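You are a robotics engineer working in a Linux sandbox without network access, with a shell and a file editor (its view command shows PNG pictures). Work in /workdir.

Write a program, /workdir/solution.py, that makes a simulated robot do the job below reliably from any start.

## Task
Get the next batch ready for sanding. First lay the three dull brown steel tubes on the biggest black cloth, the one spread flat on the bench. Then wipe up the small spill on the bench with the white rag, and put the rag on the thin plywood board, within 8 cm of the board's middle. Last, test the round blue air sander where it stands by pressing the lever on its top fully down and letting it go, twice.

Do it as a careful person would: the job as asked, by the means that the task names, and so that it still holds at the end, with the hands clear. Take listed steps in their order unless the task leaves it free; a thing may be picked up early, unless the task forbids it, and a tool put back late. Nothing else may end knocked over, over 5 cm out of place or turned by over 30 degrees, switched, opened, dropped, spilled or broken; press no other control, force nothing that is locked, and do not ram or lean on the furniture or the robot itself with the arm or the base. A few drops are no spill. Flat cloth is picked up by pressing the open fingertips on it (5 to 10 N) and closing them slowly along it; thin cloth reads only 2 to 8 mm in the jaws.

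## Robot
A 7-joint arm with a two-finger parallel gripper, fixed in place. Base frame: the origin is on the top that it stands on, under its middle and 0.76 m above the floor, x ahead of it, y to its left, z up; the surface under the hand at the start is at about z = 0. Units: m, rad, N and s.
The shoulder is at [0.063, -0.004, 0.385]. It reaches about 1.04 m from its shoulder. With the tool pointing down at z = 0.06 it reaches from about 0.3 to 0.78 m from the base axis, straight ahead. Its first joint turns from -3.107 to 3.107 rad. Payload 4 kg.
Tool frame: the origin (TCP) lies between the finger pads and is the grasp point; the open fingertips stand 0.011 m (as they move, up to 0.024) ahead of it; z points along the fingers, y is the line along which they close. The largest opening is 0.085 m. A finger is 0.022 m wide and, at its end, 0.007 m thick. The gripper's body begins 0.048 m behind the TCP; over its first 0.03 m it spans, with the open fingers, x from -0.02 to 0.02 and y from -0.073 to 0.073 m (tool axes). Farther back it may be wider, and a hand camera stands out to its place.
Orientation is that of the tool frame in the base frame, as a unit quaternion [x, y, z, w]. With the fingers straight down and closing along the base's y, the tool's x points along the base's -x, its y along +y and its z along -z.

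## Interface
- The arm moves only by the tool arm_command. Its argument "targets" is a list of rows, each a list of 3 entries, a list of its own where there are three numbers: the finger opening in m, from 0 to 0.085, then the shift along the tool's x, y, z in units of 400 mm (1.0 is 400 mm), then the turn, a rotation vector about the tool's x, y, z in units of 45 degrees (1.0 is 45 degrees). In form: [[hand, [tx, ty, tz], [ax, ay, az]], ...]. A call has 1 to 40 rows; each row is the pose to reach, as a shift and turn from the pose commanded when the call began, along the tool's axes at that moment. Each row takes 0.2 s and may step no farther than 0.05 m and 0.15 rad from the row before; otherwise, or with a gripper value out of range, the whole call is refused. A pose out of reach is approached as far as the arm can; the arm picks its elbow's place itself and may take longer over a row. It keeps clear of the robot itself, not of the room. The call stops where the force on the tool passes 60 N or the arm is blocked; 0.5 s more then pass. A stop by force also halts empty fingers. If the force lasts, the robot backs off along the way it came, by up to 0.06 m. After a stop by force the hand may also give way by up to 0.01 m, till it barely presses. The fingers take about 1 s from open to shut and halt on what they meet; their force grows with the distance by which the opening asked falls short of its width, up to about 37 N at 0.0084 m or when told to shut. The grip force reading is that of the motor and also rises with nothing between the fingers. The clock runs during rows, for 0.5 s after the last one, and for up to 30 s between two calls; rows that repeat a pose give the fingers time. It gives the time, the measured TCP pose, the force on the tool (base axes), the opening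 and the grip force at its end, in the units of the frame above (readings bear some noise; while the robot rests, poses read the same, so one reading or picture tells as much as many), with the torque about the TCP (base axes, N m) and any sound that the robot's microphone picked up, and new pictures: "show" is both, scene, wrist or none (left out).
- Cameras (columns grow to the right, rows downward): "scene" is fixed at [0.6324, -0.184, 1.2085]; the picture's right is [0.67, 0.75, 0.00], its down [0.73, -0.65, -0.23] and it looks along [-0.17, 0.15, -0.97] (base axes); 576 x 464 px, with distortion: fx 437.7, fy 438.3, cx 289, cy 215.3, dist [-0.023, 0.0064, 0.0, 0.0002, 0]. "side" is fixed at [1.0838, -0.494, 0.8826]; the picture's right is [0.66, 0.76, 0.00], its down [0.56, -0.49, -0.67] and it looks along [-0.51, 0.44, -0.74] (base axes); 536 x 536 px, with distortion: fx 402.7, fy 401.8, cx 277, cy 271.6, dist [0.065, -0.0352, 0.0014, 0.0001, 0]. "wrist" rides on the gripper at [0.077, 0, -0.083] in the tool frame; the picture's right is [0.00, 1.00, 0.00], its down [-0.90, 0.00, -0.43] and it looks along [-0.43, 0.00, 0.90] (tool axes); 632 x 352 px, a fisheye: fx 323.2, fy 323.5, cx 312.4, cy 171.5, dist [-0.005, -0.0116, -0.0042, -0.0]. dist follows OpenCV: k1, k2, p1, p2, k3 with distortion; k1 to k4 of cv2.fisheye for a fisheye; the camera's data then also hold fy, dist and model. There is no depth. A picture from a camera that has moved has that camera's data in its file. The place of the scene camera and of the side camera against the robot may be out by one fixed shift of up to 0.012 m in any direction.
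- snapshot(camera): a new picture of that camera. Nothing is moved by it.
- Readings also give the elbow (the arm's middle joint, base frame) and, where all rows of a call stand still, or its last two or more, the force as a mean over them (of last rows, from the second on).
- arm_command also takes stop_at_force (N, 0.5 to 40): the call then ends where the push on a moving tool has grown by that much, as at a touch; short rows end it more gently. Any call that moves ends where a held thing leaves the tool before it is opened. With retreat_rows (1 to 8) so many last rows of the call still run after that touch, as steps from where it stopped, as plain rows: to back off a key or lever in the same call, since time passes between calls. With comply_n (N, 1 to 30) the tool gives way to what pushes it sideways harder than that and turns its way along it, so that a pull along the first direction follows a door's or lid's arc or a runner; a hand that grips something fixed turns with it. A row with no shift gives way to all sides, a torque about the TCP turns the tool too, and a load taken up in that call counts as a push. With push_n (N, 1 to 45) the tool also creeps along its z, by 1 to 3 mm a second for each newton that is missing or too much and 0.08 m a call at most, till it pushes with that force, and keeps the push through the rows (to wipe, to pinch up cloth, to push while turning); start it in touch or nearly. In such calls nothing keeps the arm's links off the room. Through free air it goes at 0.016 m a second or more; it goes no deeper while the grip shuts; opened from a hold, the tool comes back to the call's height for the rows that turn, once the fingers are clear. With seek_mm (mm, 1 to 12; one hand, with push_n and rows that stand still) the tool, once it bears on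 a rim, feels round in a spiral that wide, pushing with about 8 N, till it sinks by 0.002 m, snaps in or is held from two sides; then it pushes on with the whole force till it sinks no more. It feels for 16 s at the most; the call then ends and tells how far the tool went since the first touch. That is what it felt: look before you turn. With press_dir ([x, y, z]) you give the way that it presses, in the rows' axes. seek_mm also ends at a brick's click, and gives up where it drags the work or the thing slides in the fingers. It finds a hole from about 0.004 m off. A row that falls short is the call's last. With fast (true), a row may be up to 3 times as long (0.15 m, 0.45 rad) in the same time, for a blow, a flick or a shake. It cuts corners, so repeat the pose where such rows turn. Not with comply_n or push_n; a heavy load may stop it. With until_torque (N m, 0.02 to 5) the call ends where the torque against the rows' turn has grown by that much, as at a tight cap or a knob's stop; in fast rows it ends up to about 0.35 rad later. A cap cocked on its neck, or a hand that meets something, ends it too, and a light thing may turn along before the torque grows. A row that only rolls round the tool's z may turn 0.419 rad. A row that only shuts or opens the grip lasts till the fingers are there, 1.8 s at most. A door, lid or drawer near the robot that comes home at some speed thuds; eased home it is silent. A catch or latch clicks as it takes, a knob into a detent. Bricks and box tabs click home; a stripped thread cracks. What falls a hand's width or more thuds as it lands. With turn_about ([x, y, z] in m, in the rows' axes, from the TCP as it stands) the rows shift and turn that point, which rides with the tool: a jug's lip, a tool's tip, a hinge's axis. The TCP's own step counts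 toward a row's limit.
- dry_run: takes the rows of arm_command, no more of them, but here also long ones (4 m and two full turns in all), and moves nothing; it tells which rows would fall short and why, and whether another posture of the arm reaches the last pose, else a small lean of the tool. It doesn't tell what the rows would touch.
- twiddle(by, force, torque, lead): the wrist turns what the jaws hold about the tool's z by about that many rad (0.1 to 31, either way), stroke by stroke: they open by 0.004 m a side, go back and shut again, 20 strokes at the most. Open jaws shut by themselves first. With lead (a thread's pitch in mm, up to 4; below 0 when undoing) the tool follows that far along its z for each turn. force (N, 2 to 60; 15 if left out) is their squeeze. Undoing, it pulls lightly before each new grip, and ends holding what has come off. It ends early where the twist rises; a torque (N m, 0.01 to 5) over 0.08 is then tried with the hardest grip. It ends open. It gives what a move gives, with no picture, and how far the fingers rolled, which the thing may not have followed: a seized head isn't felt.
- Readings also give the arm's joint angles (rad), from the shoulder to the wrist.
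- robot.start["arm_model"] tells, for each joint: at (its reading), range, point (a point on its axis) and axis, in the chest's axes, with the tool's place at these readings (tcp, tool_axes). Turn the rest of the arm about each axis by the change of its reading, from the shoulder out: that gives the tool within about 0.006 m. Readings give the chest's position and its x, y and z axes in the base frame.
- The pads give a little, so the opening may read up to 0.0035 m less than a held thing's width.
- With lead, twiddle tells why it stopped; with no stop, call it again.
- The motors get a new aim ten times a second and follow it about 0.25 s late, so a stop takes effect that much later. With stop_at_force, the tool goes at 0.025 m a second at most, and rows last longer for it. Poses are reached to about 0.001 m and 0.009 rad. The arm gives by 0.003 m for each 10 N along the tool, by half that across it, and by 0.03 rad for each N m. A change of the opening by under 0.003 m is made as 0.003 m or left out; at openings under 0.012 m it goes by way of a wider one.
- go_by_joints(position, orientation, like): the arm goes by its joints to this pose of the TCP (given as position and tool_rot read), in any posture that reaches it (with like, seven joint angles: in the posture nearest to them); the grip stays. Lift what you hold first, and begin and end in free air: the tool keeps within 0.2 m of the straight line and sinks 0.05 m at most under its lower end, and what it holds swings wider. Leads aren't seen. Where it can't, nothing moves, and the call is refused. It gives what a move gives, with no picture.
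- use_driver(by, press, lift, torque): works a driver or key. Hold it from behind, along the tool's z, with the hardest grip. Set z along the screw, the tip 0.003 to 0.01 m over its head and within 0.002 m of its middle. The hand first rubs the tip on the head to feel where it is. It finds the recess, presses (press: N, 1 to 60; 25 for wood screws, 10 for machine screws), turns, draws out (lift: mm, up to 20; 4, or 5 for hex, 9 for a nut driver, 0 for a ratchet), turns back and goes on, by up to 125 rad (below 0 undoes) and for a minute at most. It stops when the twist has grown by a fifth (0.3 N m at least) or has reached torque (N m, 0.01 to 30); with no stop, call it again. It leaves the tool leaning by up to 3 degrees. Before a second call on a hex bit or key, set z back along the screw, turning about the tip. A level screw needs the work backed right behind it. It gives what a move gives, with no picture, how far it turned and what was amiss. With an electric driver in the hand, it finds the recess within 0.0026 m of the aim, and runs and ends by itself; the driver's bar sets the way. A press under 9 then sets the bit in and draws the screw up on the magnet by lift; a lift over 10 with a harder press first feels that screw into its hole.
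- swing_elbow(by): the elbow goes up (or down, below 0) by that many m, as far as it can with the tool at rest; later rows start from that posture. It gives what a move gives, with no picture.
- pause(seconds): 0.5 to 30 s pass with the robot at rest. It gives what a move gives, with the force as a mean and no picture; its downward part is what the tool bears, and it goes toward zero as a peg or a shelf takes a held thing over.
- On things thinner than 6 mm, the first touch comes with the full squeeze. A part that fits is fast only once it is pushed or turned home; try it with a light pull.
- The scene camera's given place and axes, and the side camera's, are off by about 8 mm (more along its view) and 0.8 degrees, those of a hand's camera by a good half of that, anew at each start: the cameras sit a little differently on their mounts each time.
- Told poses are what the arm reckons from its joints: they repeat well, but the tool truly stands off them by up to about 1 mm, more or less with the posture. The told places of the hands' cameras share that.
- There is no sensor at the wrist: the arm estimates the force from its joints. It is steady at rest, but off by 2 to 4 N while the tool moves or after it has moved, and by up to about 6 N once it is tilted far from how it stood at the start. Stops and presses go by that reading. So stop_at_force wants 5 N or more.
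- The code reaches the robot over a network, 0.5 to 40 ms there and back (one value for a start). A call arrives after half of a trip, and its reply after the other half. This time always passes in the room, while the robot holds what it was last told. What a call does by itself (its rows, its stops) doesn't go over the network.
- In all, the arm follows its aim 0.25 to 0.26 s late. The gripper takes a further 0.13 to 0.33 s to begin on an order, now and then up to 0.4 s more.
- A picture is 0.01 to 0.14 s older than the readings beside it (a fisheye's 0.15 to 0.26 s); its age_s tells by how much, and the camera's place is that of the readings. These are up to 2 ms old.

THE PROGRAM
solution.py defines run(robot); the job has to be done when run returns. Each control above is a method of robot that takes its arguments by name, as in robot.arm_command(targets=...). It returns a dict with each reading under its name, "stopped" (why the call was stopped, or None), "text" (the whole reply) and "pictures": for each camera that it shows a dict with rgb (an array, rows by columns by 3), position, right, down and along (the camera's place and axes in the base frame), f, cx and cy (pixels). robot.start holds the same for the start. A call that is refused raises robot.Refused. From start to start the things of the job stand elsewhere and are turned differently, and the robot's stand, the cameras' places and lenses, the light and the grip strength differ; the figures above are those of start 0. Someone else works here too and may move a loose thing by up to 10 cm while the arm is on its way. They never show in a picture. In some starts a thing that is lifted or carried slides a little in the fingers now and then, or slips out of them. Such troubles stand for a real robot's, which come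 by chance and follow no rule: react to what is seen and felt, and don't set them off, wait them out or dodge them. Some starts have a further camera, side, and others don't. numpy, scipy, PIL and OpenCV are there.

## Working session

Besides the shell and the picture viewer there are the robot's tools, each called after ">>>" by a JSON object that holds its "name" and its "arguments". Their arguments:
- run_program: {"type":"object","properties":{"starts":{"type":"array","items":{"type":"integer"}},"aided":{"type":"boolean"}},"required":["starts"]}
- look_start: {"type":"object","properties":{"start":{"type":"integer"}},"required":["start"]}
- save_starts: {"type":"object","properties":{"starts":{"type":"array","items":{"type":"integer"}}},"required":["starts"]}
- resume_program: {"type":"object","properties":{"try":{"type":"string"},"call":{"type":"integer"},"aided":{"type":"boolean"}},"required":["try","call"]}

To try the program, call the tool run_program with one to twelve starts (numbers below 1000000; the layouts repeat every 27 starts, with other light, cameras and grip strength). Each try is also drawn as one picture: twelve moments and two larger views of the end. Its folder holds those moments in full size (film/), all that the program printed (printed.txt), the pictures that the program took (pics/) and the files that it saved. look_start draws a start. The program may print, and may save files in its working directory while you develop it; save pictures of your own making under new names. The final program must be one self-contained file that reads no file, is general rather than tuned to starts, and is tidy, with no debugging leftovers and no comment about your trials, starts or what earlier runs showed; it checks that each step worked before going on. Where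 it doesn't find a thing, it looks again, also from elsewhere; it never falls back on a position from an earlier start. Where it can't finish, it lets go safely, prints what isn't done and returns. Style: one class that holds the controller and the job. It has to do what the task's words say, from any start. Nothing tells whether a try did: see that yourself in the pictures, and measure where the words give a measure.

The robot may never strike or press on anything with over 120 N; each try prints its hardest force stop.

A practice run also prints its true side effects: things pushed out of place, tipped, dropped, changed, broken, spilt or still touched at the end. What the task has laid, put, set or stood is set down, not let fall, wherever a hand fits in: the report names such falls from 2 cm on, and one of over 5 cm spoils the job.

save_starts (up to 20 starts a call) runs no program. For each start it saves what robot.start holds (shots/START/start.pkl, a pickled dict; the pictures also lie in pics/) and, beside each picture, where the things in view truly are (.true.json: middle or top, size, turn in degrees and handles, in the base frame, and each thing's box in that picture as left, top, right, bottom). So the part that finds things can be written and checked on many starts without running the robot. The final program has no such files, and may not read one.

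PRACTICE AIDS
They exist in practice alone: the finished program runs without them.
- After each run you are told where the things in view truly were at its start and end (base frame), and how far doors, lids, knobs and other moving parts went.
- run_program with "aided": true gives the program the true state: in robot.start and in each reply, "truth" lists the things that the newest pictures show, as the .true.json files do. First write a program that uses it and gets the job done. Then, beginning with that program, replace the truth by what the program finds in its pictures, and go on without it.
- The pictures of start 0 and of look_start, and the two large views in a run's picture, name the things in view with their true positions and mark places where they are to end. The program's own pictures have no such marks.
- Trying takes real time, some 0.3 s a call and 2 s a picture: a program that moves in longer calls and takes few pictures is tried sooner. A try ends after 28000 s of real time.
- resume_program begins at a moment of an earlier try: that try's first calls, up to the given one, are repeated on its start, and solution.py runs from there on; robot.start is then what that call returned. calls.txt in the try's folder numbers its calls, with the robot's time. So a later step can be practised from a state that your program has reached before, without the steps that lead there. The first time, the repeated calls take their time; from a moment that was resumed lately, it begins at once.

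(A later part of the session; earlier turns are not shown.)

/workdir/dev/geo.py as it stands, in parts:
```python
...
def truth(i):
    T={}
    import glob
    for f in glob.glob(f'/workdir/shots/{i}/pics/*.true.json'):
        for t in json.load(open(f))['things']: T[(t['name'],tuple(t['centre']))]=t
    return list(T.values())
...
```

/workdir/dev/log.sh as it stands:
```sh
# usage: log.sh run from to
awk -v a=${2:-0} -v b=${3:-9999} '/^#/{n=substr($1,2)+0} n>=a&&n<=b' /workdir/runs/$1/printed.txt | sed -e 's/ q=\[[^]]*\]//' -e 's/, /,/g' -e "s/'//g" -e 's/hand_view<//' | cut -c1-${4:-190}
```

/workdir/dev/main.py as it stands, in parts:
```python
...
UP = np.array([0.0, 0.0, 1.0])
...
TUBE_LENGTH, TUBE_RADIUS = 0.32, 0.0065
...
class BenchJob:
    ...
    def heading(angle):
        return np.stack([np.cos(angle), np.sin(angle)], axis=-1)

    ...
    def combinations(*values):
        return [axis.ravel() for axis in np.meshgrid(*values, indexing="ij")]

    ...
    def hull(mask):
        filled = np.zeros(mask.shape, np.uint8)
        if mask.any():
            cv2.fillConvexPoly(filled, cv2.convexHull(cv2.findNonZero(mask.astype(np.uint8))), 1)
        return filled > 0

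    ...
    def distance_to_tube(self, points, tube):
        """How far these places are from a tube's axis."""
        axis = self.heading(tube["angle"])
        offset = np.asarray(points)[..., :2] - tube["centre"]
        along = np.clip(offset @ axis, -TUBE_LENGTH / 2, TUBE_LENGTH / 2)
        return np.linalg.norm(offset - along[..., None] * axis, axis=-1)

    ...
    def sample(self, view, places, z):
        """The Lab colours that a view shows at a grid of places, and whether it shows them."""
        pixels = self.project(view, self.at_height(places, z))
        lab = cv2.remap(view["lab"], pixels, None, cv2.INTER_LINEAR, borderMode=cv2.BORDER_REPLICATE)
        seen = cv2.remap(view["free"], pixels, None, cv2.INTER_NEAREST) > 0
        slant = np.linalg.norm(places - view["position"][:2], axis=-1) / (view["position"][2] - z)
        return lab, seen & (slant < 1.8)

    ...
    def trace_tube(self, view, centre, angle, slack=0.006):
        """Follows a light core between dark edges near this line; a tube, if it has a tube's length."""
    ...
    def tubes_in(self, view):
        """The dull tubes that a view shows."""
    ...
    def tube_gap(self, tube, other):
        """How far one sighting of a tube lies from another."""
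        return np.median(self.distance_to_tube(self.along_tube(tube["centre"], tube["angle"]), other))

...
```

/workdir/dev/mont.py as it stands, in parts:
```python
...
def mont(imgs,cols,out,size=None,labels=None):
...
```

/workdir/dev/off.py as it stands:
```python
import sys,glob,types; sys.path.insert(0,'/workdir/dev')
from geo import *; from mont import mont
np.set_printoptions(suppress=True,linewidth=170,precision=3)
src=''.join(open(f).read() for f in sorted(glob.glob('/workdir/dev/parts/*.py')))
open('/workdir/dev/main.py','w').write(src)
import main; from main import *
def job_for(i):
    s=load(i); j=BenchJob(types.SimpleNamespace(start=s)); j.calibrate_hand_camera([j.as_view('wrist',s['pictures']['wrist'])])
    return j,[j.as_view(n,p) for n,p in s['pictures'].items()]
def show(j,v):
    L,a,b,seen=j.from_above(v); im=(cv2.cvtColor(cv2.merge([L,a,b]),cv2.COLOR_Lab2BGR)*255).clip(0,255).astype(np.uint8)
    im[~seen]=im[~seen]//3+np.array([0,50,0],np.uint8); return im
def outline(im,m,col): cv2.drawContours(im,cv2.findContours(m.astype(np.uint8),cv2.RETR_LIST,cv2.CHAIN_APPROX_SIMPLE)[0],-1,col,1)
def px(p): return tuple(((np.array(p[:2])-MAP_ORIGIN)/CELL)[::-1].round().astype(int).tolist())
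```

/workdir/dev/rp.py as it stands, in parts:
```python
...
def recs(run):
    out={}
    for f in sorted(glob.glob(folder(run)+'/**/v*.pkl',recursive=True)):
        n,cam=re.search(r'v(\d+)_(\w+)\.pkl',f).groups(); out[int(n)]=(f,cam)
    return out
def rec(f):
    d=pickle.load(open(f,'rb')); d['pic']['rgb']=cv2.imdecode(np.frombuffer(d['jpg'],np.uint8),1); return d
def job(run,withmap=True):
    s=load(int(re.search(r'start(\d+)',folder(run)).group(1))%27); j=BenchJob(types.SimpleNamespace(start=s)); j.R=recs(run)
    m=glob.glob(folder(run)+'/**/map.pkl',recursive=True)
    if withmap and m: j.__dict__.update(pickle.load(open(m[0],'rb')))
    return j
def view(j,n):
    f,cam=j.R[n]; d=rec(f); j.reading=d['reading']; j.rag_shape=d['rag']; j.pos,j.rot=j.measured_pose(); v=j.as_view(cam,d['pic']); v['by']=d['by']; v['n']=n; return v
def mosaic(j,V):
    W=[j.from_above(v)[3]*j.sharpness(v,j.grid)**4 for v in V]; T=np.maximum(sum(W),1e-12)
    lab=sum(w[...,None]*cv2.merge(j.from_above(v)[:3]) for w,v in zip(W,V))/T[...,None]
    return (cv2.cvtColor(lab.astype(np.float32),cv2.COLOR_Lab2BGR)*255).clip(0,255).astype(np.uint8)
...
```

View /workdir/runs/007_start5/film.png

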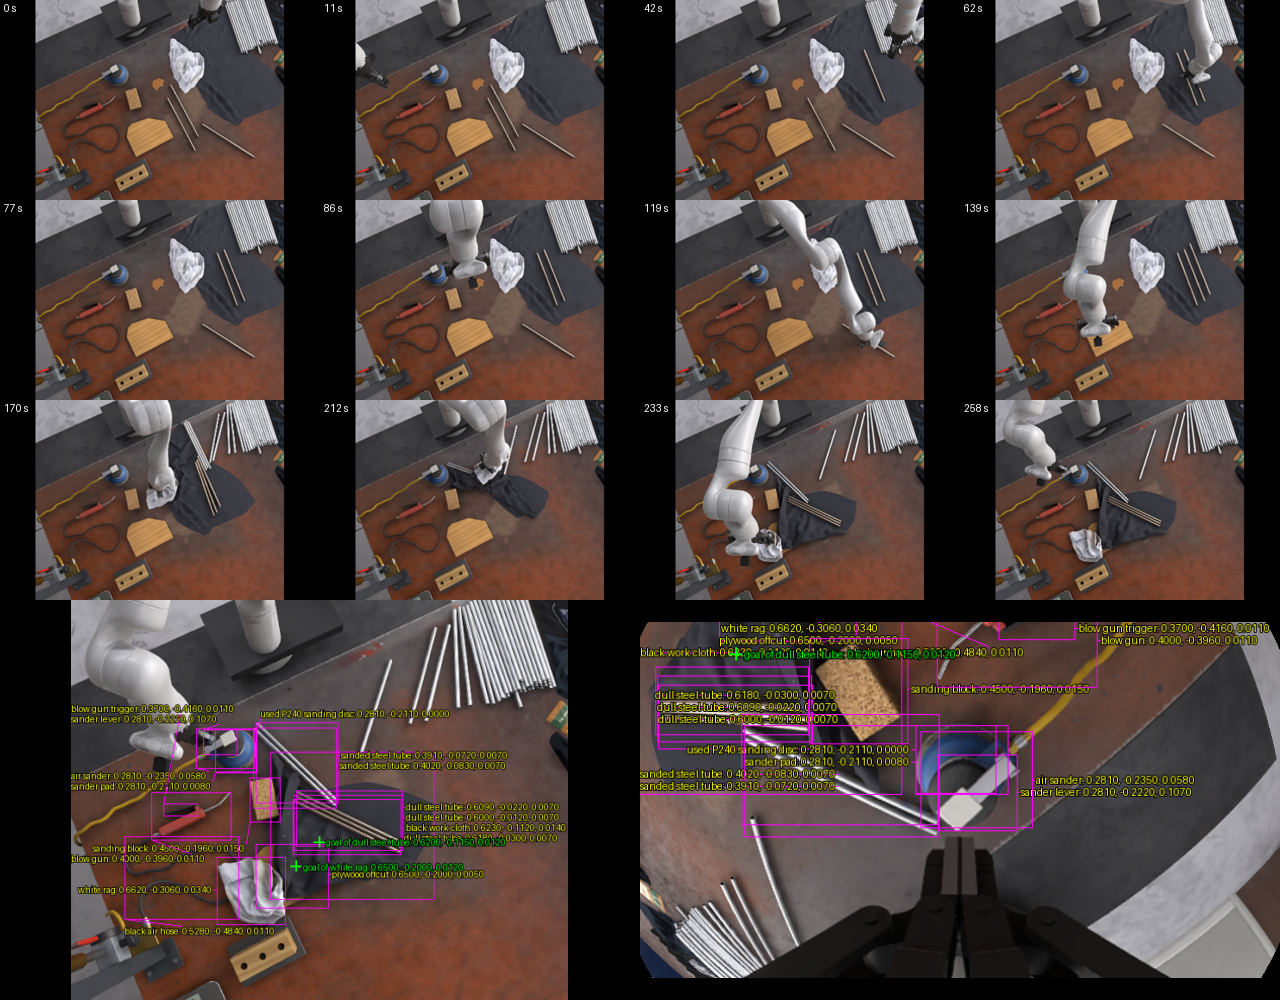

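```bash
cd /workdir; bash dev/log.sh 007_start0 41 103 | grep -v " look "; cat > dev/t5.py <<'EOF'
from rp import *
j=job('007_start0'); print({n:c for n,(f,c) in j.R.items()})
EOF
cd dev; python3 t5.py
```

```text
#41 travel<approach_tube t=72.9 p=[0.7723,0.3321,0.1873] F=[1.5,1.0,2.4] w=0.0852 
   > update_tubes  [[0.4668,0.3006,169.9,6.1],[0.4869,0.3351,169.9,6.3],[0.9197,0.2258,129.2,3.8]]
   > plan_grasp  {shape: [-0.135,0.0,-0.2793,0.3142],firm: False}
#43 travel<approach_tube t=75.1 p=[0.8086,0.3302,0.0658] F=[1.9,1.6,1.9] w=0.0276 
   > sight_along_tube  {centre: [0.9174,0.2239],angle: -0.8862}
#45 grip_tube<move_tube t=76.1 p=[0.815,0.3273,0.0476] F=[1.6,1.5,2.2] w=0.0276 
#46 glide<touch t=78.1 p=[0.8229,0.3275,0.0305] F=[2.4,1.0,2.5] w=0.0276 [touch]
#47 grip_tube<move_tube t=80.6 p=[0.8225,0.3278,0.0287] F=[1.4,2.5,5.1] w=0.0128 
   > grip_tube  True
#48 move_tube<lay_tubes t=83.9 p=[0.6621,0.0882,0.0366] F=[1.0,1.4,1.9] w=0.0128 
#49 glide<touch t=85.4 p=[0.6628,0.0876,0.0293] F=[1.5,1.8,2.2] w=0.0128 [touch]
#50 move_tube<lay_tubes t=87.3 p=[0.6622,0.088,0.0304] F=[1.7,1.5,3.9] w=0.0284 
   > plan_grasp  {shape: [0.0,0.0,0.0,0.0],firm: True}
#51 travel<approach_tube t=90.6 p=[0.7567,-0.0166,0.194] F=[0.1,0.8,1.4] w=0.0852 
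   > update_tubes  [[0.7638,-0.0109,131.5,3.8],[0.4668,0.3006,169.9,6.1],[0.4869,0.3351,169.9,6.3]]
   > plan_grasp  {shape: [0.0,3.1416,0.0,0.0],firm: True}
#53 travel<approach_tube t=92.5 p=[0.7637,-0.0111,0.0639] F=[0.7,0.5,1.0] w=0.028 
   > sight_along_tube  {centre: [0.7627,-0.0119],angle: 2.2904}
#55 grip_tube<move_tube t=93.5 p=[0.7622,-0.0121,0.0417] F=[-0.4,0.8,0.9] w=0.028 
#56 glide<touch t=95.4 p=[0.7622,-0.0118,0.0237] F=[-0.8,1.3,2.1] w=0.028 [touch]
#57 grip_tube<move_tube t=97.8 p=[0.7624,-0.0117,0.0258] F=[-0.5,0.6,1.3] w=0.0124 
   > grip_tube  True
#58 move_tube<lay_tubes t=103.5 p=[0.488,0.3802,0.0655] F=[0.5,-0.4,0.3] w=0.0124 
#59 glide<touch t=106.6 p=[0.4889,0.3802,0.0266] F=[0.5,0.7,1.2] w=0.0124 [touch]
#60 move_tube<lay_tubes t=108.3 p=[0.4886,0.38,0.0264] F=[0.0,0.7,0.2] w=0.0276 
#61 travel<look_at_cloth t=111.0 p=[0.4762,0.3702,0.3479] F=[2.1,1.0,2.5] w=0.0852 
   > update_tubes  [[0.4671,0.3007,169.9,6.1],[0.487,0.3355,169.9,6.3],[0.5012,0.383,169.8,3.8]]
   > lay_tubes  True
#65 travel<inspect t=117.0 p=[0.3767,-0.0874,0.2555] F=[0.3,0.2,1.9] w=0.0852 
   > find spill {centre: [0.333,-0.0782],whole: 1.0,area: 0.0031,score: 2.2208}
#67 travel<inspect t=119.4 p=[0.6724,-0.1944,0.3468] F=[1.2,1.7,2.6] w=0.0852 
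   > find board {centre: [0.6946,-0.2013],whole: 1.0,area: 0.0323,score: 1.8239}
#69 travel<inspect t=122.8 p=[0.3887,0.1515,0.3671] F=[1.5,0.2,0.3] w=0.0852 
   > find rag {centre: [0.3088,0.1165],whole: 1.0,area: 0.0421,score: 1.6595}
   > plan_pinch  [[0.312,0.104],1.4386]
#71 travel<pick_rag t=125.3 p=[0.3105,0.1036,0.0936] F=[0.3,0.9,0.8] w=0.0604 
   > still_there  True
#73 glide<pick_rag t=126.3 p=[0.3111,0.1038,0.0482] F=[-0.4,0.9,0.6] w=0.0604 
#74 glide<touch t=128.7 p=[0.3113,0.1038,0.0209] F=[0.6,1.1,3.3] w=0.0604 [touch]
#75 pick_rag<wipe_spill t=132.8 p=[0.3113,0.1053,0.0265] F=[0.3,2.2,6.7] w=0.006 
#76 glide<pick_rag t=134.2 p=[0.3111,0.1044,0.0744] F=[0.8,0.4,0.9] w=0.002 
#77 travel<pick_rag t=136.0 p=[0.318,0.1058,0.2035] F=[-0.5,-0.2,0.7] w=0.002 
   > rag_yaw  1.6211
#78 travel<rub t=138.1 p=[0.3882,-0.0951,0.2035] F=[-0.6,-0.2,-0.1] w=0.002 
#79 glide<rub t=139.8 p=[0.3887,-0.0943,0.0409] F=[-0.7,-0.9,0.8] w=0.002 
#80 glide<touch t=141.4 p=[0.3892,-0.0944,0.0292] F=[0.3,-0.4,4.0] w=0.0024 [touch]
#81 rub<wipe_spill t=150.0 p=[0.3634,-0.0886,0.0281] F=[-1.4,-2.0,6.1] w=0.0024 
#82 rub<wipe_spill t=158.5 p=[0.3581,-0.1044,0.0281] F=[-3.2,-1.8,8.4] w=0.0024 
#83 rub<wipe_spill t=162.2 p=[0.3498,-0.0886,0.0277] F=[-1.6,-1.4,8.4] w=0.0024 
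#84 glide<rub t=163.9 p=[0.3507,-0.0871,0.206] F=[0.0,-0.2,-0.2] w=0.002 
#86 travel<look_past_rag t=166.3 p=[0.5101,0.0985,0.2333] F=[-0.2,-0.1,1.3] w=0.002 
   > find_smears  [[],0.157]
   > wipe_spill  True
#89 travel<look_past_rag t=168.8 p=[0.4444,-0.2022,0.2337] F=[0.0,0.8,1.0] w=0.002 
   > refit_board  [0.6946,-0.2013]
   > rag_yaw  1.1928
#91 travel<lower_rag_onto_board t=171.0 p=[0.6934,-0.2122,0.2037] F=[-0.7,-0.3,-0.1] w=0.002 
   > refit_board  [0.6946,-0.2013]
#95 lower_rag_onto_board<put_rag_on_board t=173.2 p=[0.6941,-0.2129,0.0513] F=[0.9,0.2,2.4] w=0.002 
#96 glide<touch t=175.0 p=[0.6954,-0.2132,0.041] F=[0.1,0.0,4.0] w=0.002 [touch]
#97 set_opening<release_rag t=176.9 p=[0.6935,-0.2128,0.0393] F=[0.2,0.4,1.5] w=0.06 
#98 travel<inspect t=180.2 p=[0.6752,-0.1953,0.3982] F=[0.9,2.1,0.7] w=0.0852 
   > find rag {centre: [0.7233,-0.2148],whole: 1.0,area: 0.0231,score: 1.6361}
   > refit_board  [0.6946,-0.2013]
   > put_rag_on_board  True
#103 travel<inspect t=184.0 p=[0.2256,-0.3043,0.2759] F=[1.5,0.2,2.3] w=0.0852 
{2: 'scene', 3: 'wrist', 4: 'side', 6: 'scene', 7: 'wrist', 8: 'side', 10: 'scene', 11: 'wrist', 12: 'side', 14: 'wrist', 16: 'wrist', 24: 'scene', 25: 'wrist', 26: 'side', 28: 'wrist', 30: 'wrist', 38: 'scene', 39: 'wrist', 40: 'side', 42: 'wrist', 44: 'wrist', 52: 'wrist', 54: 'wrist', 62: 'scene', 63: 'wrist', 64: 'side', 66: 'wrist', 68: 'wrist', 70: 'wrist', 72: 'wrist', 85: 'wrist', 87: 'wrist', 88: 'wrist', 90: 'wrist', 92: 'scene', 93: 'wrist', 94: 'side', 99: 'wrist', 100: 'scene', 101: 'wrist', 102: 'side', 104: 'wrist', 105: 'wrist', 107: 'wrist'}
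```

View /workdir/runs/007_start0/film.png

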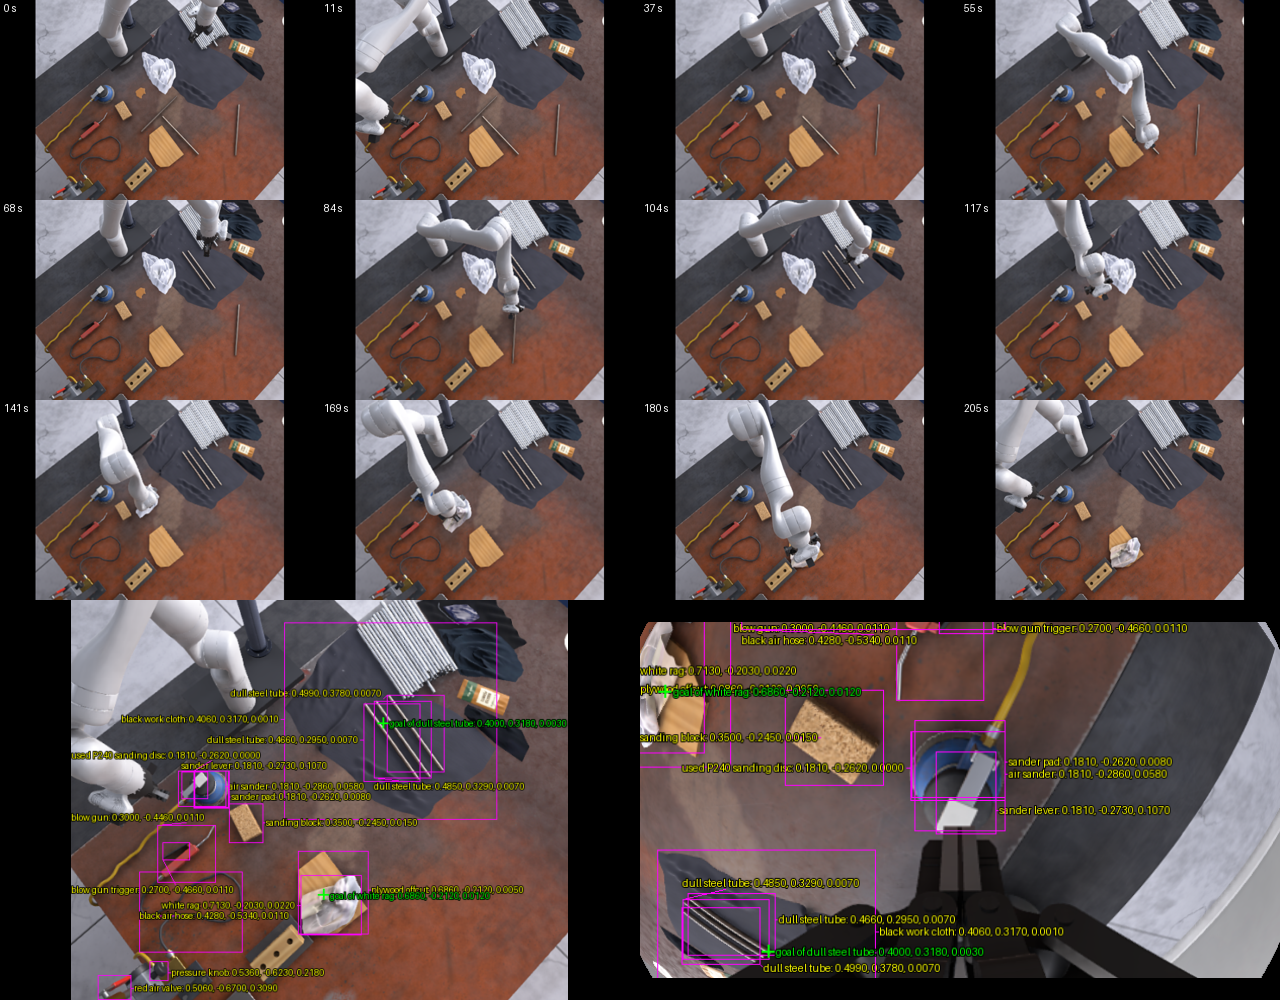

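```bash
cd /workdir/dev && cat > t5.py <<'EOF'
from rp import *
j=job('007_start0'); ims=[]
def crop(im,x=(0.0,0.8),y=(-0.25,0.45),s=3):
    a=px((x[0],y[0]));b=px((x[1],y[1])); return cv2.resize(im[a[1]:b[1],a[0]:b[0]],None,fx=s,fy=s,interpolation=cv2.INTER_CUBIC)
for ns in ([70],[100,102,92,94]):
    V=[view(j,n) for n in ns]; im=mosaic(j,V); im=np.clip(im*1.3,0,255).astype(np.uint8) if len(ns)>1 else im
    outline(im,j.things['rag']['mask'],(0,255,0)); outline(im,j.hull(j.cloth),(255,255,0)); cv2.circle(im,px((0.312,0.104)),1,(0,0,255),-1)
    for y in (0,0.05,0.1,0.15): cv2.circle(im,px((0.03,y)),0,(0,255,255),-1)
    ims.append(crop(im))
for n in (70,72,85,87): ims.append(view(j,n)['rgb'][...,::-1].copy())
mont(ims,3,'/workdir/view/a.jpg',size=(560,600))
EOF
python3 t5.py
```

```text
(no output)
```

View /workdir/view/a.jpg

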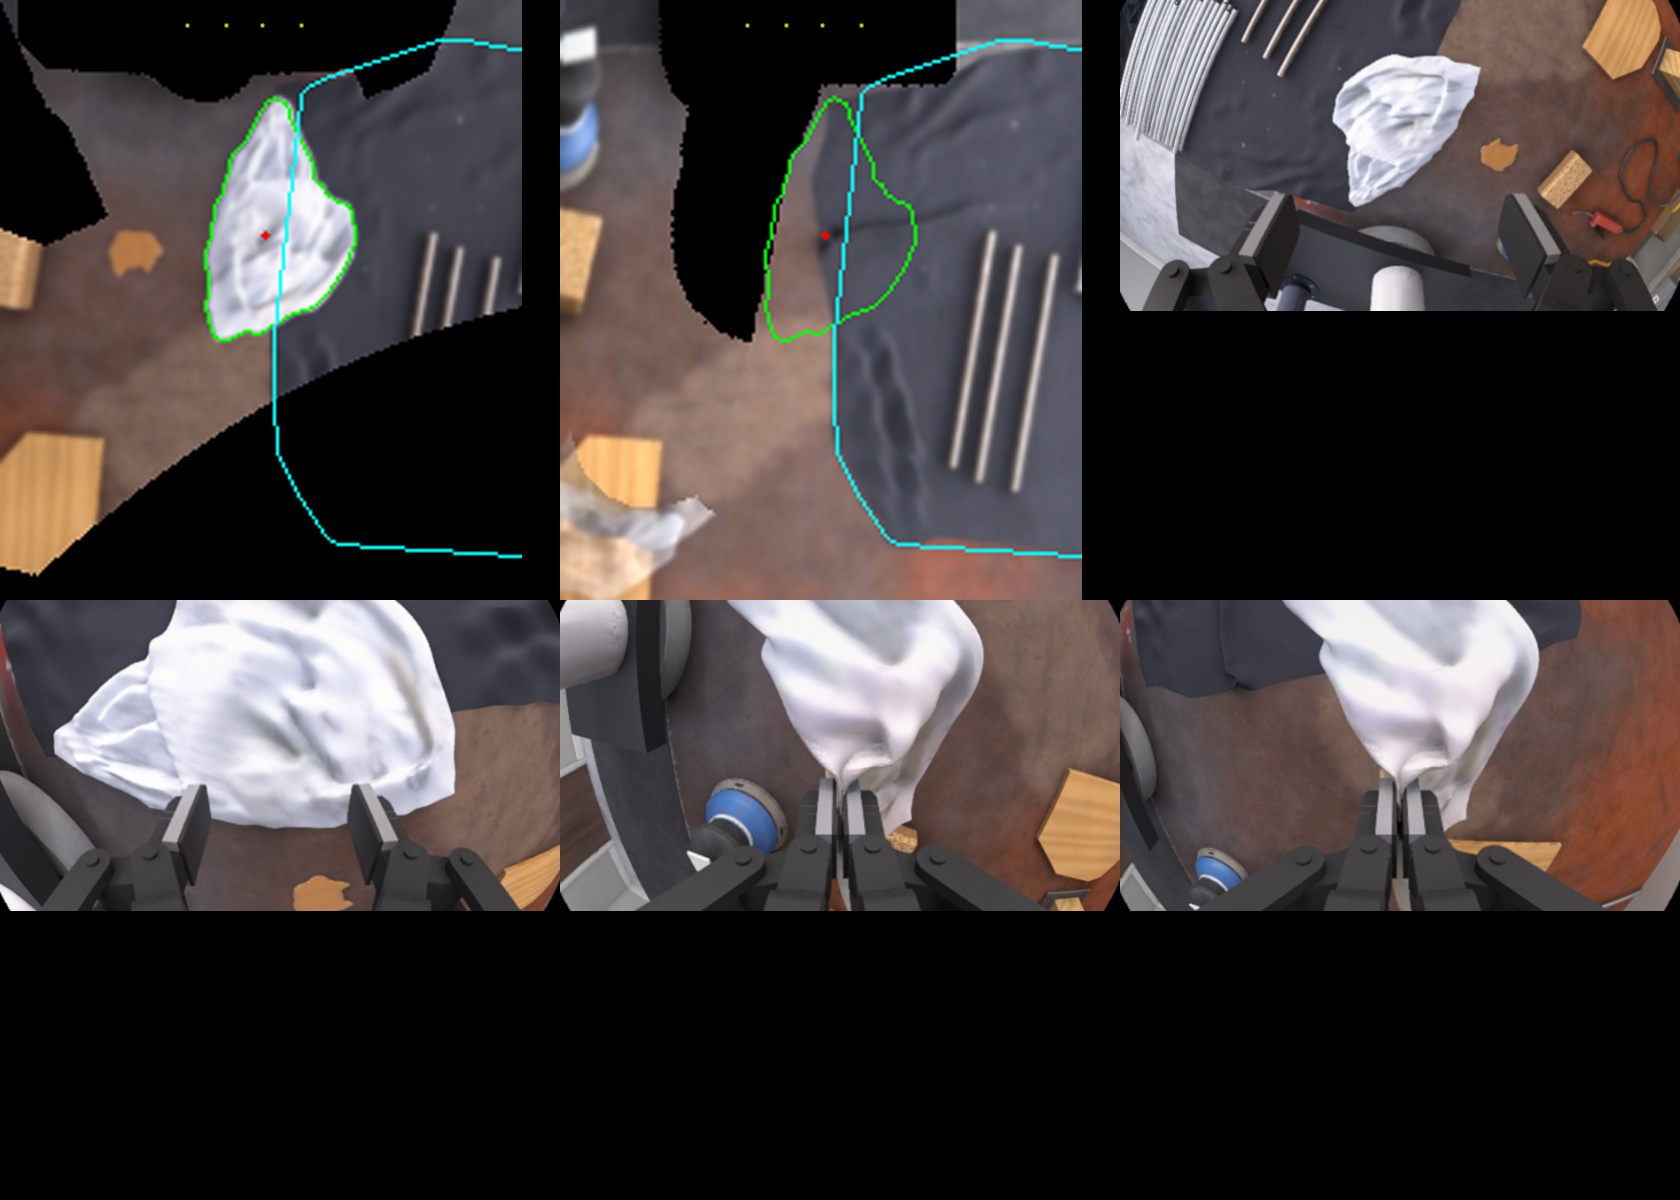

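```bash
cd /workdir && bash dev/log.sh 007_start2 11 80 220 | grep -v " look " | grep -v "<survey"; echo; bash dev/log.sh 007_start9 41 70 | grep -v " look "
```

```text
   > find board {centre: [0.4687,0.1564],whole: 1.0,area: 0.0322,score: 0.9424}
   > find rag {centre: [0.485,-0.2915],whole: 1.0,area: 0.042,score: 1.3441}
   > find spill {centre: [0.6021,-0.1296],whole: 1.0,area: 0.0032,score: 1.3276}
   > find sander {centre: [0.8226,-0.1003],whole: 1.0,area: 0.0067,score: 1.323}
   > update_tubes  [[0.4098,0.0443,134.5,6.9],[0.4014,0.0064,132.6,4.7],[0.1813,0.3253,166.8,4.1]]
   > map_bench  [[0.028,0.016,0.0],[-0.0017,-0.0039,0.0033],[-0.012,0.004,0.0]]
   > plan_grasp  {shape: [-0.03,3.1416,0.0,0.0],firm: True}
#13 travel<approach_tube t=21.7 p=[0.4304,0.0231,0.194] F=[1.2,-0.3,-0.1] w=0.0852 
   > update_tubes  [[0.4055,0.0449,134.1,6.9],[0.396,0.0075,132.3,4.7],[0.1813,0.3253,166.8,4.1]]
   > plan_grasp  {shape: [0.015,0.0,0.0,0.0],firm: True}
#15 travel<approach_tube t=23.9 p=[0.4159,0.0345,0.0643] F=[0.6,0.9,-0.1] w=0.0281 
   > sight_along_tube  {centre: [0.4052,0.0446],angle: -0.8015}
#17 grip_tube<move_tube t=24.8 p=[0.4151,0.0344,0.0416] F=[1.4,2.3,0.6] w=0.0281 
#18 glide<touch t=26.7 p=[0.4159,0.0342,0.0235] F=[-1.0,1.7,-0.8] w=0.0281 [touch]
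#19 grip_tube<move_tube t=28.9 p=[0.4152,0.0335,0.0249] F=[2.0,0.9,-2.5] w=0.0124 
   > grip_tube  True
#20 move_tube<lay_tubes t=34.0 p=[0.2233,-0.3378,0.065] F=[-0.1,0.5,-2.7] w=0.0124 
#21 glide<touch t=37.0 p=[0.2233,-0.3382,0.0255] F=[1.4,1.9,-0.8] w=0.0124 [touch]
#22 move_tube<lay_tubes t=38.9 p=[0.2235,-0.3382,0.0254] F=[0.9,0.0,-0.8] w=0.0284 
#23 travel<look_at_cloth t=41.2 p=[0.242,-0.3754,0.3459] F=[-0.7,1.6,-1.3] w=0.0852 
   > update_tubes  [[0.2179,-0.3344,139.9,6.9],[0.4049,0.002,134.1,4.7],[0.1836,0.3248,166.9,4.1]]
   > plan_grasp  {shape: [0.0,3.1416,0.0,0.0],firm: True}
#27 travel<approach_tube t=48.6 p=[0.183,0.3246,0.1948] F=[-0.2,0.4,-0.8] w=0.0852 
   > update_tubes  [[0.1773,0.3195,167.1,4.1],[0.2179,-0.3344,139.9,6.9],[0.4049,0.002,134.1,4.7]]
   > plan_grasp  {shape: [0.0,0.0,0.0,0.0],firm: True}
#29 travel<approach_tube t=50.3 p=[0.1766,0.3193,0.0651] F=[0.4,2.2,-0.5] w=0.0281 
   > sight_along_tube  {centre: [0.1774,0.3199],angle: -0.2259}
#31 grip_tube<move_tube t=51.2 p=[0.1771,0.3198,0.0419] F=[1.3,0.9,-0.8] w=0.0281 
#32 glide<touch t=53.1 p=[0.1767,0.3204,0.0237] F=[0.4,0.2,-0.3] w=0.0281 [touch]
#33 grip_tube<move_tube t=55.5 p=[0.1777,0.3199,0.0259] F=[0.9,1.7,-1.5] w=0.0124 
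   > grip_tube  True
#34 move_tube<lay_tubes t=64.1 p=[0.2834,-0.326,0.0651] F=[1.7,0.2,-1.8] w=0.0124 
#35 move_tube<lay_tubes t=65.7 p=[0.2004,-0.3765,0.0652] F=[0.8,0.7,-1.7] w=0.0124 
#36 glide<touch t=68.7 p=[0.2011,-0.3762,0.0266] F=[2.0,0.9,0.4] w=0.0124 [touch]
#37 move_tube<lay_tubes t=70.6 p=[0.2005,-0.3762,0.0264] F=[0.5,1.1,-1.6] w=0.0284 
#38 travel<look_at_cloth t=73.1 p=[0.2128,-0.4077,0.3462] F=[0.6,0.1,-1.7] w=0.0852 
   > update_tubes  [[0.2086,-0.3838,139.7,4.1],[0.2179,-0.334,140.0,6.9],[0.4044,0.0025,134.1,4.7]]
   > plan_grasp  {shape: [0.0,3.1416,0.0,0.0],firm: True}
#42 travel<approach_tube t=78.8 p=[0.4037,0.0023,0.1941] F=[3.0,0.1,-1.4] w=0.0852 
   > update_tubes  [[0.2033,-0.3308,139.8,6.9],[0.2086,-0.3838,139.7,4.1]]
   > update_tubes  [[0.2077,-0.3837,139.8,6.5],[0.2184,-0.3355,140.0,8.7],[0.4002,0.0028,133.3,9.1],[0.5534,0.5887,134.7,0.4],[0.5984,-0.5255,45.6,0.8]]
   > plan_grasp  {shape: [0.0,3.1416,-0.0698,0.0],firm: True}
#68 travel<approach_tube t=114.5 p=[0.4064,-0.0043,0.1942] F=[0.9,-0.1,-1.6] w=0.0852 
   > update_tubes  [[0.2077,-0.3837,139.8,6.5],[0.2184,-0.3355,140.0,8.7],[0.5534,0.5887,134.7,0.4],[0.5984,-0.5255,45.6,0.8]]
   > plan_grasp  {shape: [0.0,0.0,0.0,0.1047],firm: True}
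#70 travel<approach_tube t=118.7 p=[0.5869,-0.5146,0.1937] F=[0.8,-0.4,0.7] w=0.0852 
   > update_tubes  [[0.2077,-0.3837,139.8,6.5],[0.2184,-0.3355,140.0,8.7],[0.5534,0.5887,134.7,0.4]]
   > plan_grasp  {shape: [0.0,3.1416,0.0,0.1396],firm: True}
#72 travel<approach_tube t=126.8 p=[0.5384,0.5743,0.1952] F=[2.1,0.7,-1.4] w=0.0852 
   > update_tubes  [[0.2077,-0.3837,139.8,6.5],[0.2184,-0.3355,140.0,8.7]]

#41 travel<approach_tube t=74.6 p=[0.8636,0.1795,0.1727] F=[-1.2,0.0,-0.3] w=0.0851 
   > update_tubes  [[0.4817,0.3004,179.8,7.7],[0.4849,0.349,179.8,6.9]]
#43 travel<survey t=80.0 p=[0.1865,0.4566,0.4743] F=[-0.6,-0.7,-1.4] w=0.0851 
#47 travel<survey t=83.0 p=[0.572,0.4305,0.4766] F=[-1.9,0.4,-0.9] w=0.0851 
#51 travel<survey t=85.8 p=[0.7644,0.105,0.4695] F=[-2.0,-0.2,-1.4] w=0.0851 
#55 travel<survey t=88.3 p=[0.4837,-0.0874,0.4698] F=[-0.7,-0.7,-1.3] w=0.0851 
#59 travel<survey t=90.6 p=[0.5586,-0.343,0.4769] F=[-3.7,2.6,0.7] w=0.0851 
#63 travel<survey t=93.6 p=[0.1426,-0.4878,0.4754] F=[-0.8,1.8,-1.4] w=0.0851 
   > update_tubes  [[0.4828,0.3021,0.1,10.7],[0.9497,0.2007,102.4,10.0],[0.4812,0.3478,179.7,8.2]]
   > plan_grasp  {shape: [0.0,0.0,0.0,0.6283],firm: False}
#67 travel<approach_tube t=114.6 p=[0.8594,0.1806,0.1724] F=[-1.9,-2.2,-2.3] w=0.0851 
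   > update_tubes  [[0.9475,0.2098,102.2,10.0],[0.4828,0.3021,0.1,10.7],[0.4812,0.3478,179.7,8.2]]
   > plan_grasp  {shape: [0.0,3.1416,0.0,-0.6283],firm: False}
#69 travel<approach_tube t=116.4 p=[0.909,0.2006,0.0597] F=[-2.4,-0.9,-0.6] w=0.0289 
   > sight_along_tube  {centre: [0.948,0.2099],angle: 1.7842}
```

```bash
cd /workdir/dev && cat > sv.py <<'EOF'
from rp import *
# usage: sv.py cols run:n,n,n ...
ims=[];labs=[]
for a in sys.argv[2:]:
    r,ns=a.split(':'); R=recs(r)
    for n in ns.split(','): ims.append(rec(R[int(n)][0])['pic']['rgb'][...,::-1].copy()); labs.append(f'{r}:{n}')
mont(ims,int(sys.argv[1]),'/workdir/view/a.jpg',labels=labs)
EOF
python3 sv.py 2 007_start2:43,69 007_start9:42,68,70 007_start5:42
```

```text
(no output)
```

View /workdir/view/a.jpg

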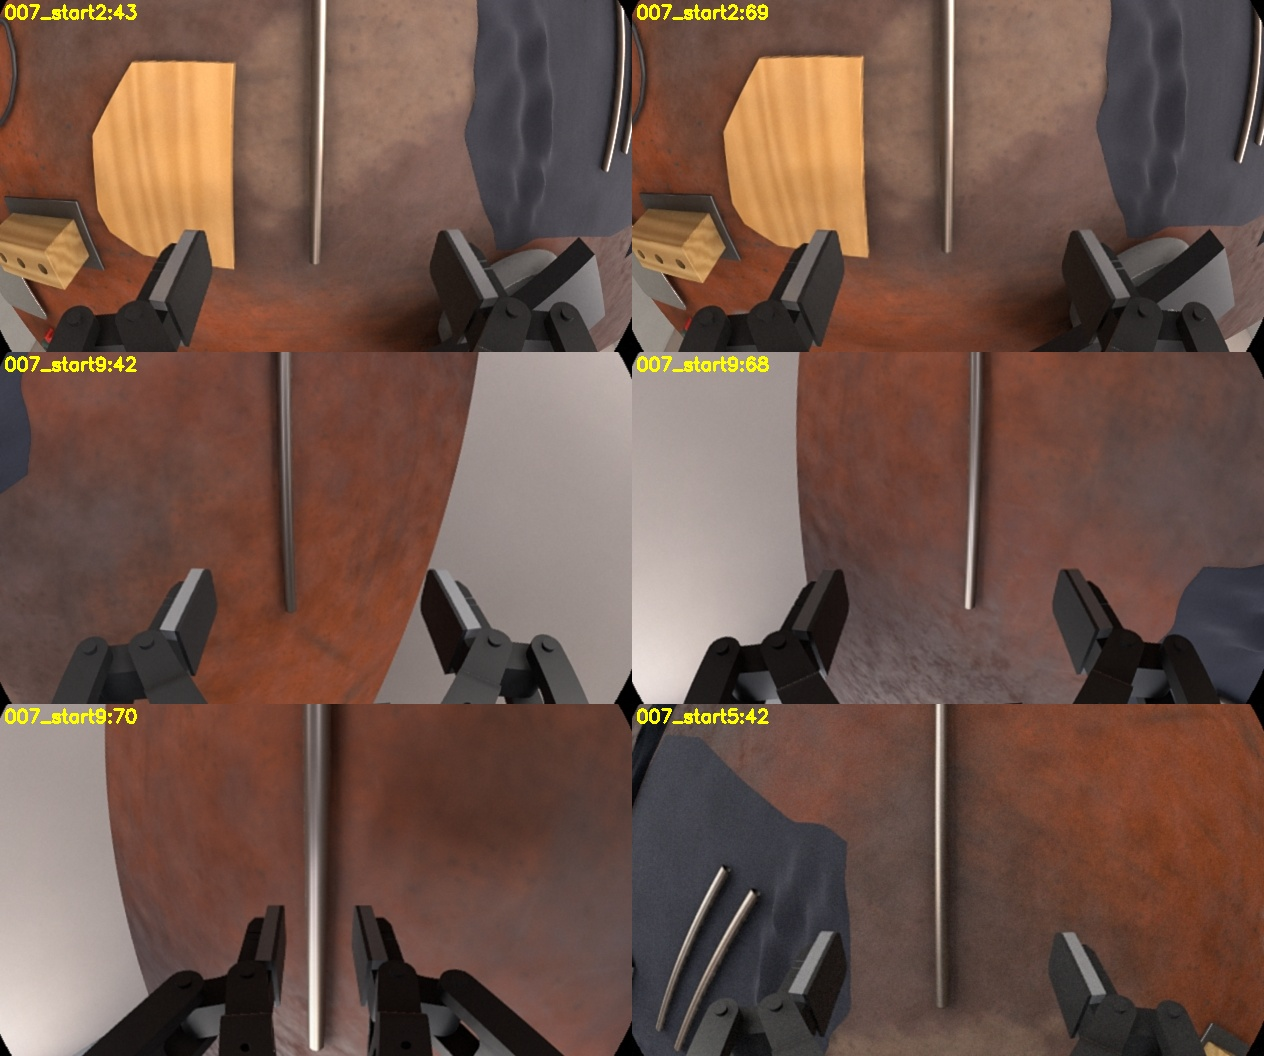

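```bash
cd /workdir/dev && cat > t6.py <<'EOF'
from rp import *
ims=[];labs=[]
for r,n in (('007_start2',43),('007_start2',69),('007_start9',42),('007_start9',68),('007_start9',70),('007_start5',42),('007_start5',70),('007_start0',42),('007_start0',44),('007_start0',14),('007_start0',16),('007_start2',16)):
    j=job(r); v=view(j,n); i=int(r.split('start')[1])
    T=[dict(centre=np.array(t['centre'][:2]),angle=np.radians(t['yaw'])) for t in truth(i) if t['name'].startswith('dull')]
    t=min(T,key=lambda t:j.distance_to_tube(j.pos+j.rot.apply(UP)*j.pos[2],t))
    along,across=np.arange(-0.2,0.2,0.001),np.arange(-0.03,0.0301,0.0005)
    lab,seen=j.sample(v,t['centre']+along[:,None,None]*j.heading(t['angle'])+across[:,None]*j.heading(t['angle']+np.pi/2),TUBE_RADIUS)
    im=(cv2.cvtColor(lab,cv2.COLOR_Lab2BGR)*255).astype(np.uint8); im[~seen]//=3; ims.append(im); labs.append(f'{i}:{n}')
    d=j.trace_tube(v,t['centre'],t['angle'],0.009); print(r,n,d and (d['centre']-t['centre'],round(d['score'],2)),[(round(j.tube_gap(x,t),4),round(x['score'],2)) for x in j.tubes_in(v)])
mont(ims,12,'/workdir/view/a.jpg',size=(140,464),labels=labs)
EOF
python3 t6.py
```

```text
007_start2 43 (array([-0.008,  0.003]), np.float64(0.43)) [(np.float64(0.3738), np.float64(0.17))]
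007_start2 69 (array([-0.008,  0.003]), np.float64(0.39)) []
007_start9 42 None []
007_start9 68 (array([0.   , 0.008]), np.float64(0.26)) [(np.float64(0.0022), np.float64(0.27))]
007_start9 70 None []
007_start5 42 (array([-0.004, -0.004]), np.float64(0.47)) [(np.float64(0.3312), np.float64(0.35))]
007_start5 70 (array([-0.001,  0.001]), np.float64(0.18)) []
007_start0 42 (array([-0.001,  0.007]), np.float64(0.17)) []
007_start0 44 None []
007_start0 14 (array([-0.   ,  0.008]), np.float64(0.62)) [(np.float64(0.0006), np.float64(0.62)), (np.float64(0.1869), np.float64(0.58))]
007_start0 16 (array([0.001, 0.008]), np.float64(0.26)) [(np.float64(0.0015), np.float64(0.26)), (np.float64(0.1853), np.float64(0.23))]
007_start2 16 (array([-0.001, -0.001]), np.float64(0.29)) []
```

View /workdir/view/a.jpg

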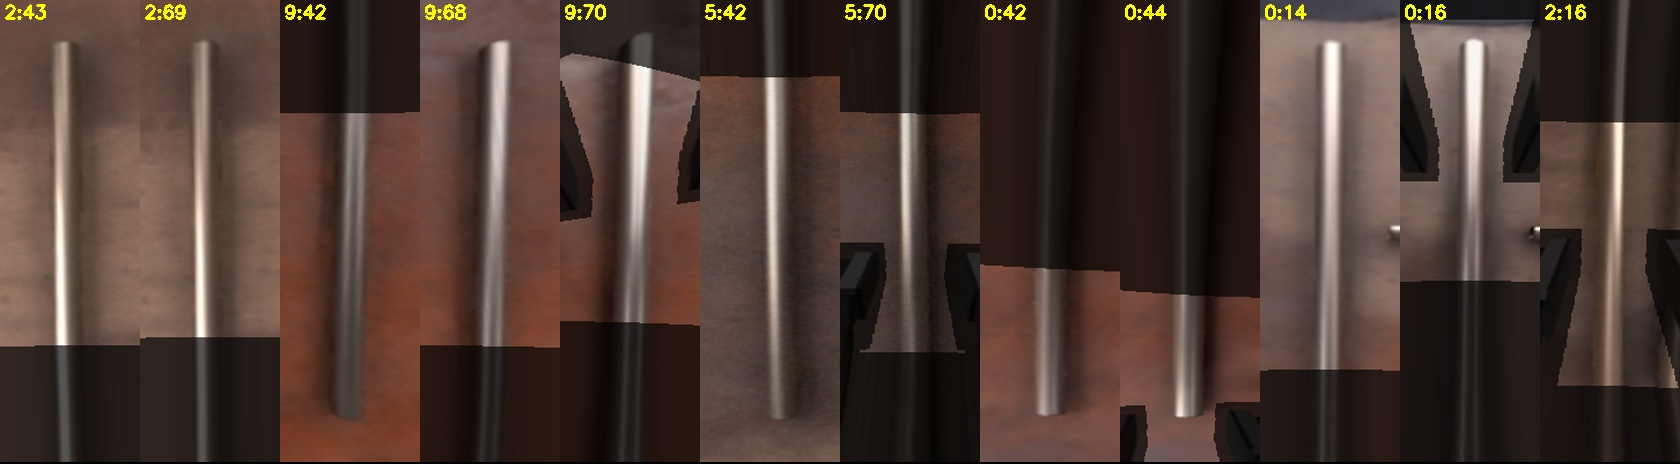

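```bash
cd /workdir && cat > dev/ed.py <<'EOF'
import re,glob
def _files(): return sorted(glob.glob('/workdir/dev/parts/*.py'))
def _span(s,name):
    m=re.search(r'(    @staticmethod\n)?    def %s\('%name,s)
    if not m: return None
    e=re.search(r'\n(    @|    def |    # -----|\ndef )',s[m.end():])
    return m.start(),(m.end()+e.start()+1 if e else len(s))
def put(name,text):
    for f in _files():
        s=open(f).read(); sp=_span(s,name)
        if sp: open(f,'w').write(s[:sp[0]]+(text.strip('\n')+'\n\n' if text.strip() else '')+s[sp[1]:]); return
    raise KeyError(name)
def rep(a,b):
    hits=[f for f in _files() if a in open(f).read()]
    assert len(hits)==1 and open(hits[0]).read().count(a)==1,(a,hits)
    s=open(hits[0]).read(); open(hits[0],'w').write(s.replace(a,b))
EOF
cd dev && python3 - <<'EOF'
from ed import *
put('sight_along_tube','''
    def sight_along_tube(self, view, tube, slack):
        """Corrects a tube's place from close by, as the band that changes most across; None if it isn't there."""
        along, across = np.arange(-0.28, 0.281, 0.002), np.arange(-0.06, 0.0601, 0.0005)
        axis, normal = self.heading(tube["angle"]), self.heading(tube["angle"] + np.pi / 2)
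        places = tube["centre"] + along[:, None, None] * axis + across[:, None] * normal
        lab, seen = self.sample(view, places, TUBE_RADIUS)
        looks = cv2.GaussianBlur(np.dstack([np.log(lab[..., 0] + 8), 0.02 * lab[..., 1:]]), (0, 0), 1.2)
        change = np.sqrt(np.minimum(np.linalg.norm(np.gradient(looks, axis=1), axis=-1), 0.06))
        band = ndimage.uniform_filter1d(change, 31, axis=1)
        seen = ndimage.minimum_filter1d(seen, 31, axis=1)
        strength = (band - np.minimum(np.roll(band, 40, axis=1), np.roll(band, -40, axis=1))) * seen
        body = np.flatnonzero((np.abs(along) < TUBE_LENGTH / 2) & seen[:, len(across) // 2])
        if len(body) < 15:
            return None
        lever = along - along[body].mean()
        offsets, slopes = self.combinations(np.arange(-slack, slack + 1e-4, 0.0005), np.linspace(-6, 6, 31) * slack)
        columns = (offsets[:, None] + slopes[:, None] * lever - across[0]) / 0.0005
        values = ndimage.map_coordinates(strength, np.broadcast_arrays(np.arange(len(along)), columns), order=1)
        best = np.argmax(values[:, body].sum(axis=1) * (1 - 0.3 * np.abs(slopes)))
        level = np.percentile(values[best, body], 30)
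        if level < 0.06 or abs(offsets[best]) > slack - 0.0004:
            return None
        shown = ndimage.map_coordinates(seen, [np.arange(len(along)), columns[best]], order=0)
        evidence = (np.clip(values[best] / level, 0, 1) - 0.5) * shown
        cover = np.convolve(evidence, np.ones(round(TUBE_LENGTH / 0.002) + 1), "same")
        row = np.argmax(cover - 50 * np.abs(along))
        return {"centre": tube["centre"] + along[row] * axis + (offsets[best] + slopes[best] * lever[row]) * normal,
                "angle": tube["angle"] + slopes[best], "level": level}
''')
EOF
cat > t6.py <<'EOF'
from rp import *
ims=[];labs=[];rng=np.random.default_rng(0)
for r,n in (('007_start2',43),('007_start2',69),('007_start9',42),('007_start9',68),('007_start9',70),('007_start5',42),('007_start5',70),('007_start0',42),('007_start0',44),('007_start0',14),('007_start0',16),('007_start2',16),('007_start2',14),('007_start0',28),('007_start0',30),('007_start2',28),('007_start2',30),('007_start5',14),('007_start5',16),('007_start5',30),('007_start9',16),('007_start9',30)):
    j=job(r); v=view(j,n); i=int(r.split('start')[1])
    T=[dict(centre=np.array(t['centre'][:2]),angle=np.radians(t['yaw'])) for t in truth(i) if t['name'].startswith('dull')]
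    t=min(T,key=lambda t:j.distance_to_tube(j.pos+j.rot.apply(UP)*j.pos[2],t))
    hi=j.pos[2]>.1
    d=j.sight_along_tube(v,dict(t,centre=t['centre']+rng.normal(0,.004*hi,2)),0.02 if hi else 0.009)
    false=[j.sight_along_tube(v,dict(centre=t['centre']+rng.uniform(-.1,.1,2),angle=rng.uniform(0,3.14)),.02) for _ in range(30)]
    print(r,n,d and ((d['centre']-t['centre'])@np.array([j.heading(t['angle']),j.heading(t['angle']+np.pi/2)]).T*1000,round(d['level'],3)),[round(float(f['level']),3) for f in false if f and min(j.tube_gap(f,x) for x in T)>.01])
    t=d or t
    along,across=np.arange(-0.2,0.2,0.001),np.arange(-0.03,0.0301,0.0005)
    lab,seen=j.sample(v,t['centre']+along[:,None,None]*j.heading(t['angle'])+across[:,None]*j.heading(t['angle']+np.pi/2),TUBE_RADIUS)
    im=(cv2.cvtColor(lab,cv2.COLOR_Lab2BGR)*255).astype(np.uint8); im[~seen]//=3; im[40:361:8,[47,73]]=(0,255,0); ims.append(im); labs.append(f'{i}:{n}')
mont(ims,11,'/workdir/view/a.jpg',size=(121,400),labels=labs)
EOF
python3 t6.py
```

```text
007_start2 43 (array([-3.271, -1.493]), np.float32(0.122)) [0.08]
007_start2 69 (array([-5.39 , -2.046]), np.float32(0.115)) []
007_start9 42 (array([0.672, 1.195]), np.float32(0.112)) []
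007_start9 68 (array([-4.018,  1.855]), np.float32(0.14)) [0.086]
007_start9 70 (array([0.   , 1.665]), np.float32(0.114)) [0.075, 0.133]
007_start5 42 (array([0.103, 3.627]), np.float32(0.13)) []
007_start5 70 (array([0.  , 2.45]), np.float32(0.097)) [0.093]
007_start0 42 (array([-1.556, -0.66 ]), np.float32(0.134)) []
007_start0 44 (array([-2., -1.]), np.float32(0.137)) [0.124, 0.145, 0.132, 0.135]
007_start0 14 (array([-3.852, -1.23 ]), np.float32(0.113)) []
007_start0 16 (array([-8.   , -1.102]), np.float32(0.07)) [0.084, 0.084]
007_start2 16 (array([ 0., -1.]), np.float32(0.075)) [0.073]
007_start2 14 (array([ 4.266, -1.784]), np.float32(0.111)) []
007_start0 28 (array([-0.461,  1.227]), np.float32(0.137)) [0.076]
007_start0 30 (array([ 0. , -0.5]), np.float32(0.113)) [0.082, 0.123]
007_start2 28 (array([-4.444, -0.04 ]), np.float32(0.134)) []
007_start2 30 (array([0.  , 0.09]), np.float32(0.12)) [0.114]
007_start5 14 (array([-6.034, -3.659]), np.float32(0.125)) []
007_start5 16 (array([ 0.   , -0.367]), np.float32(0.087)) [0.091]
007_start5 30 (array([ 0. , -1.5]), np.float32(0.073)) []
007_start9 16 (array([0. , 0.5]), np.float32(0.097)) [0.142, 0.114]
007_start9 30 (array([0., 1.]), np.float32(0.09)) []
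```

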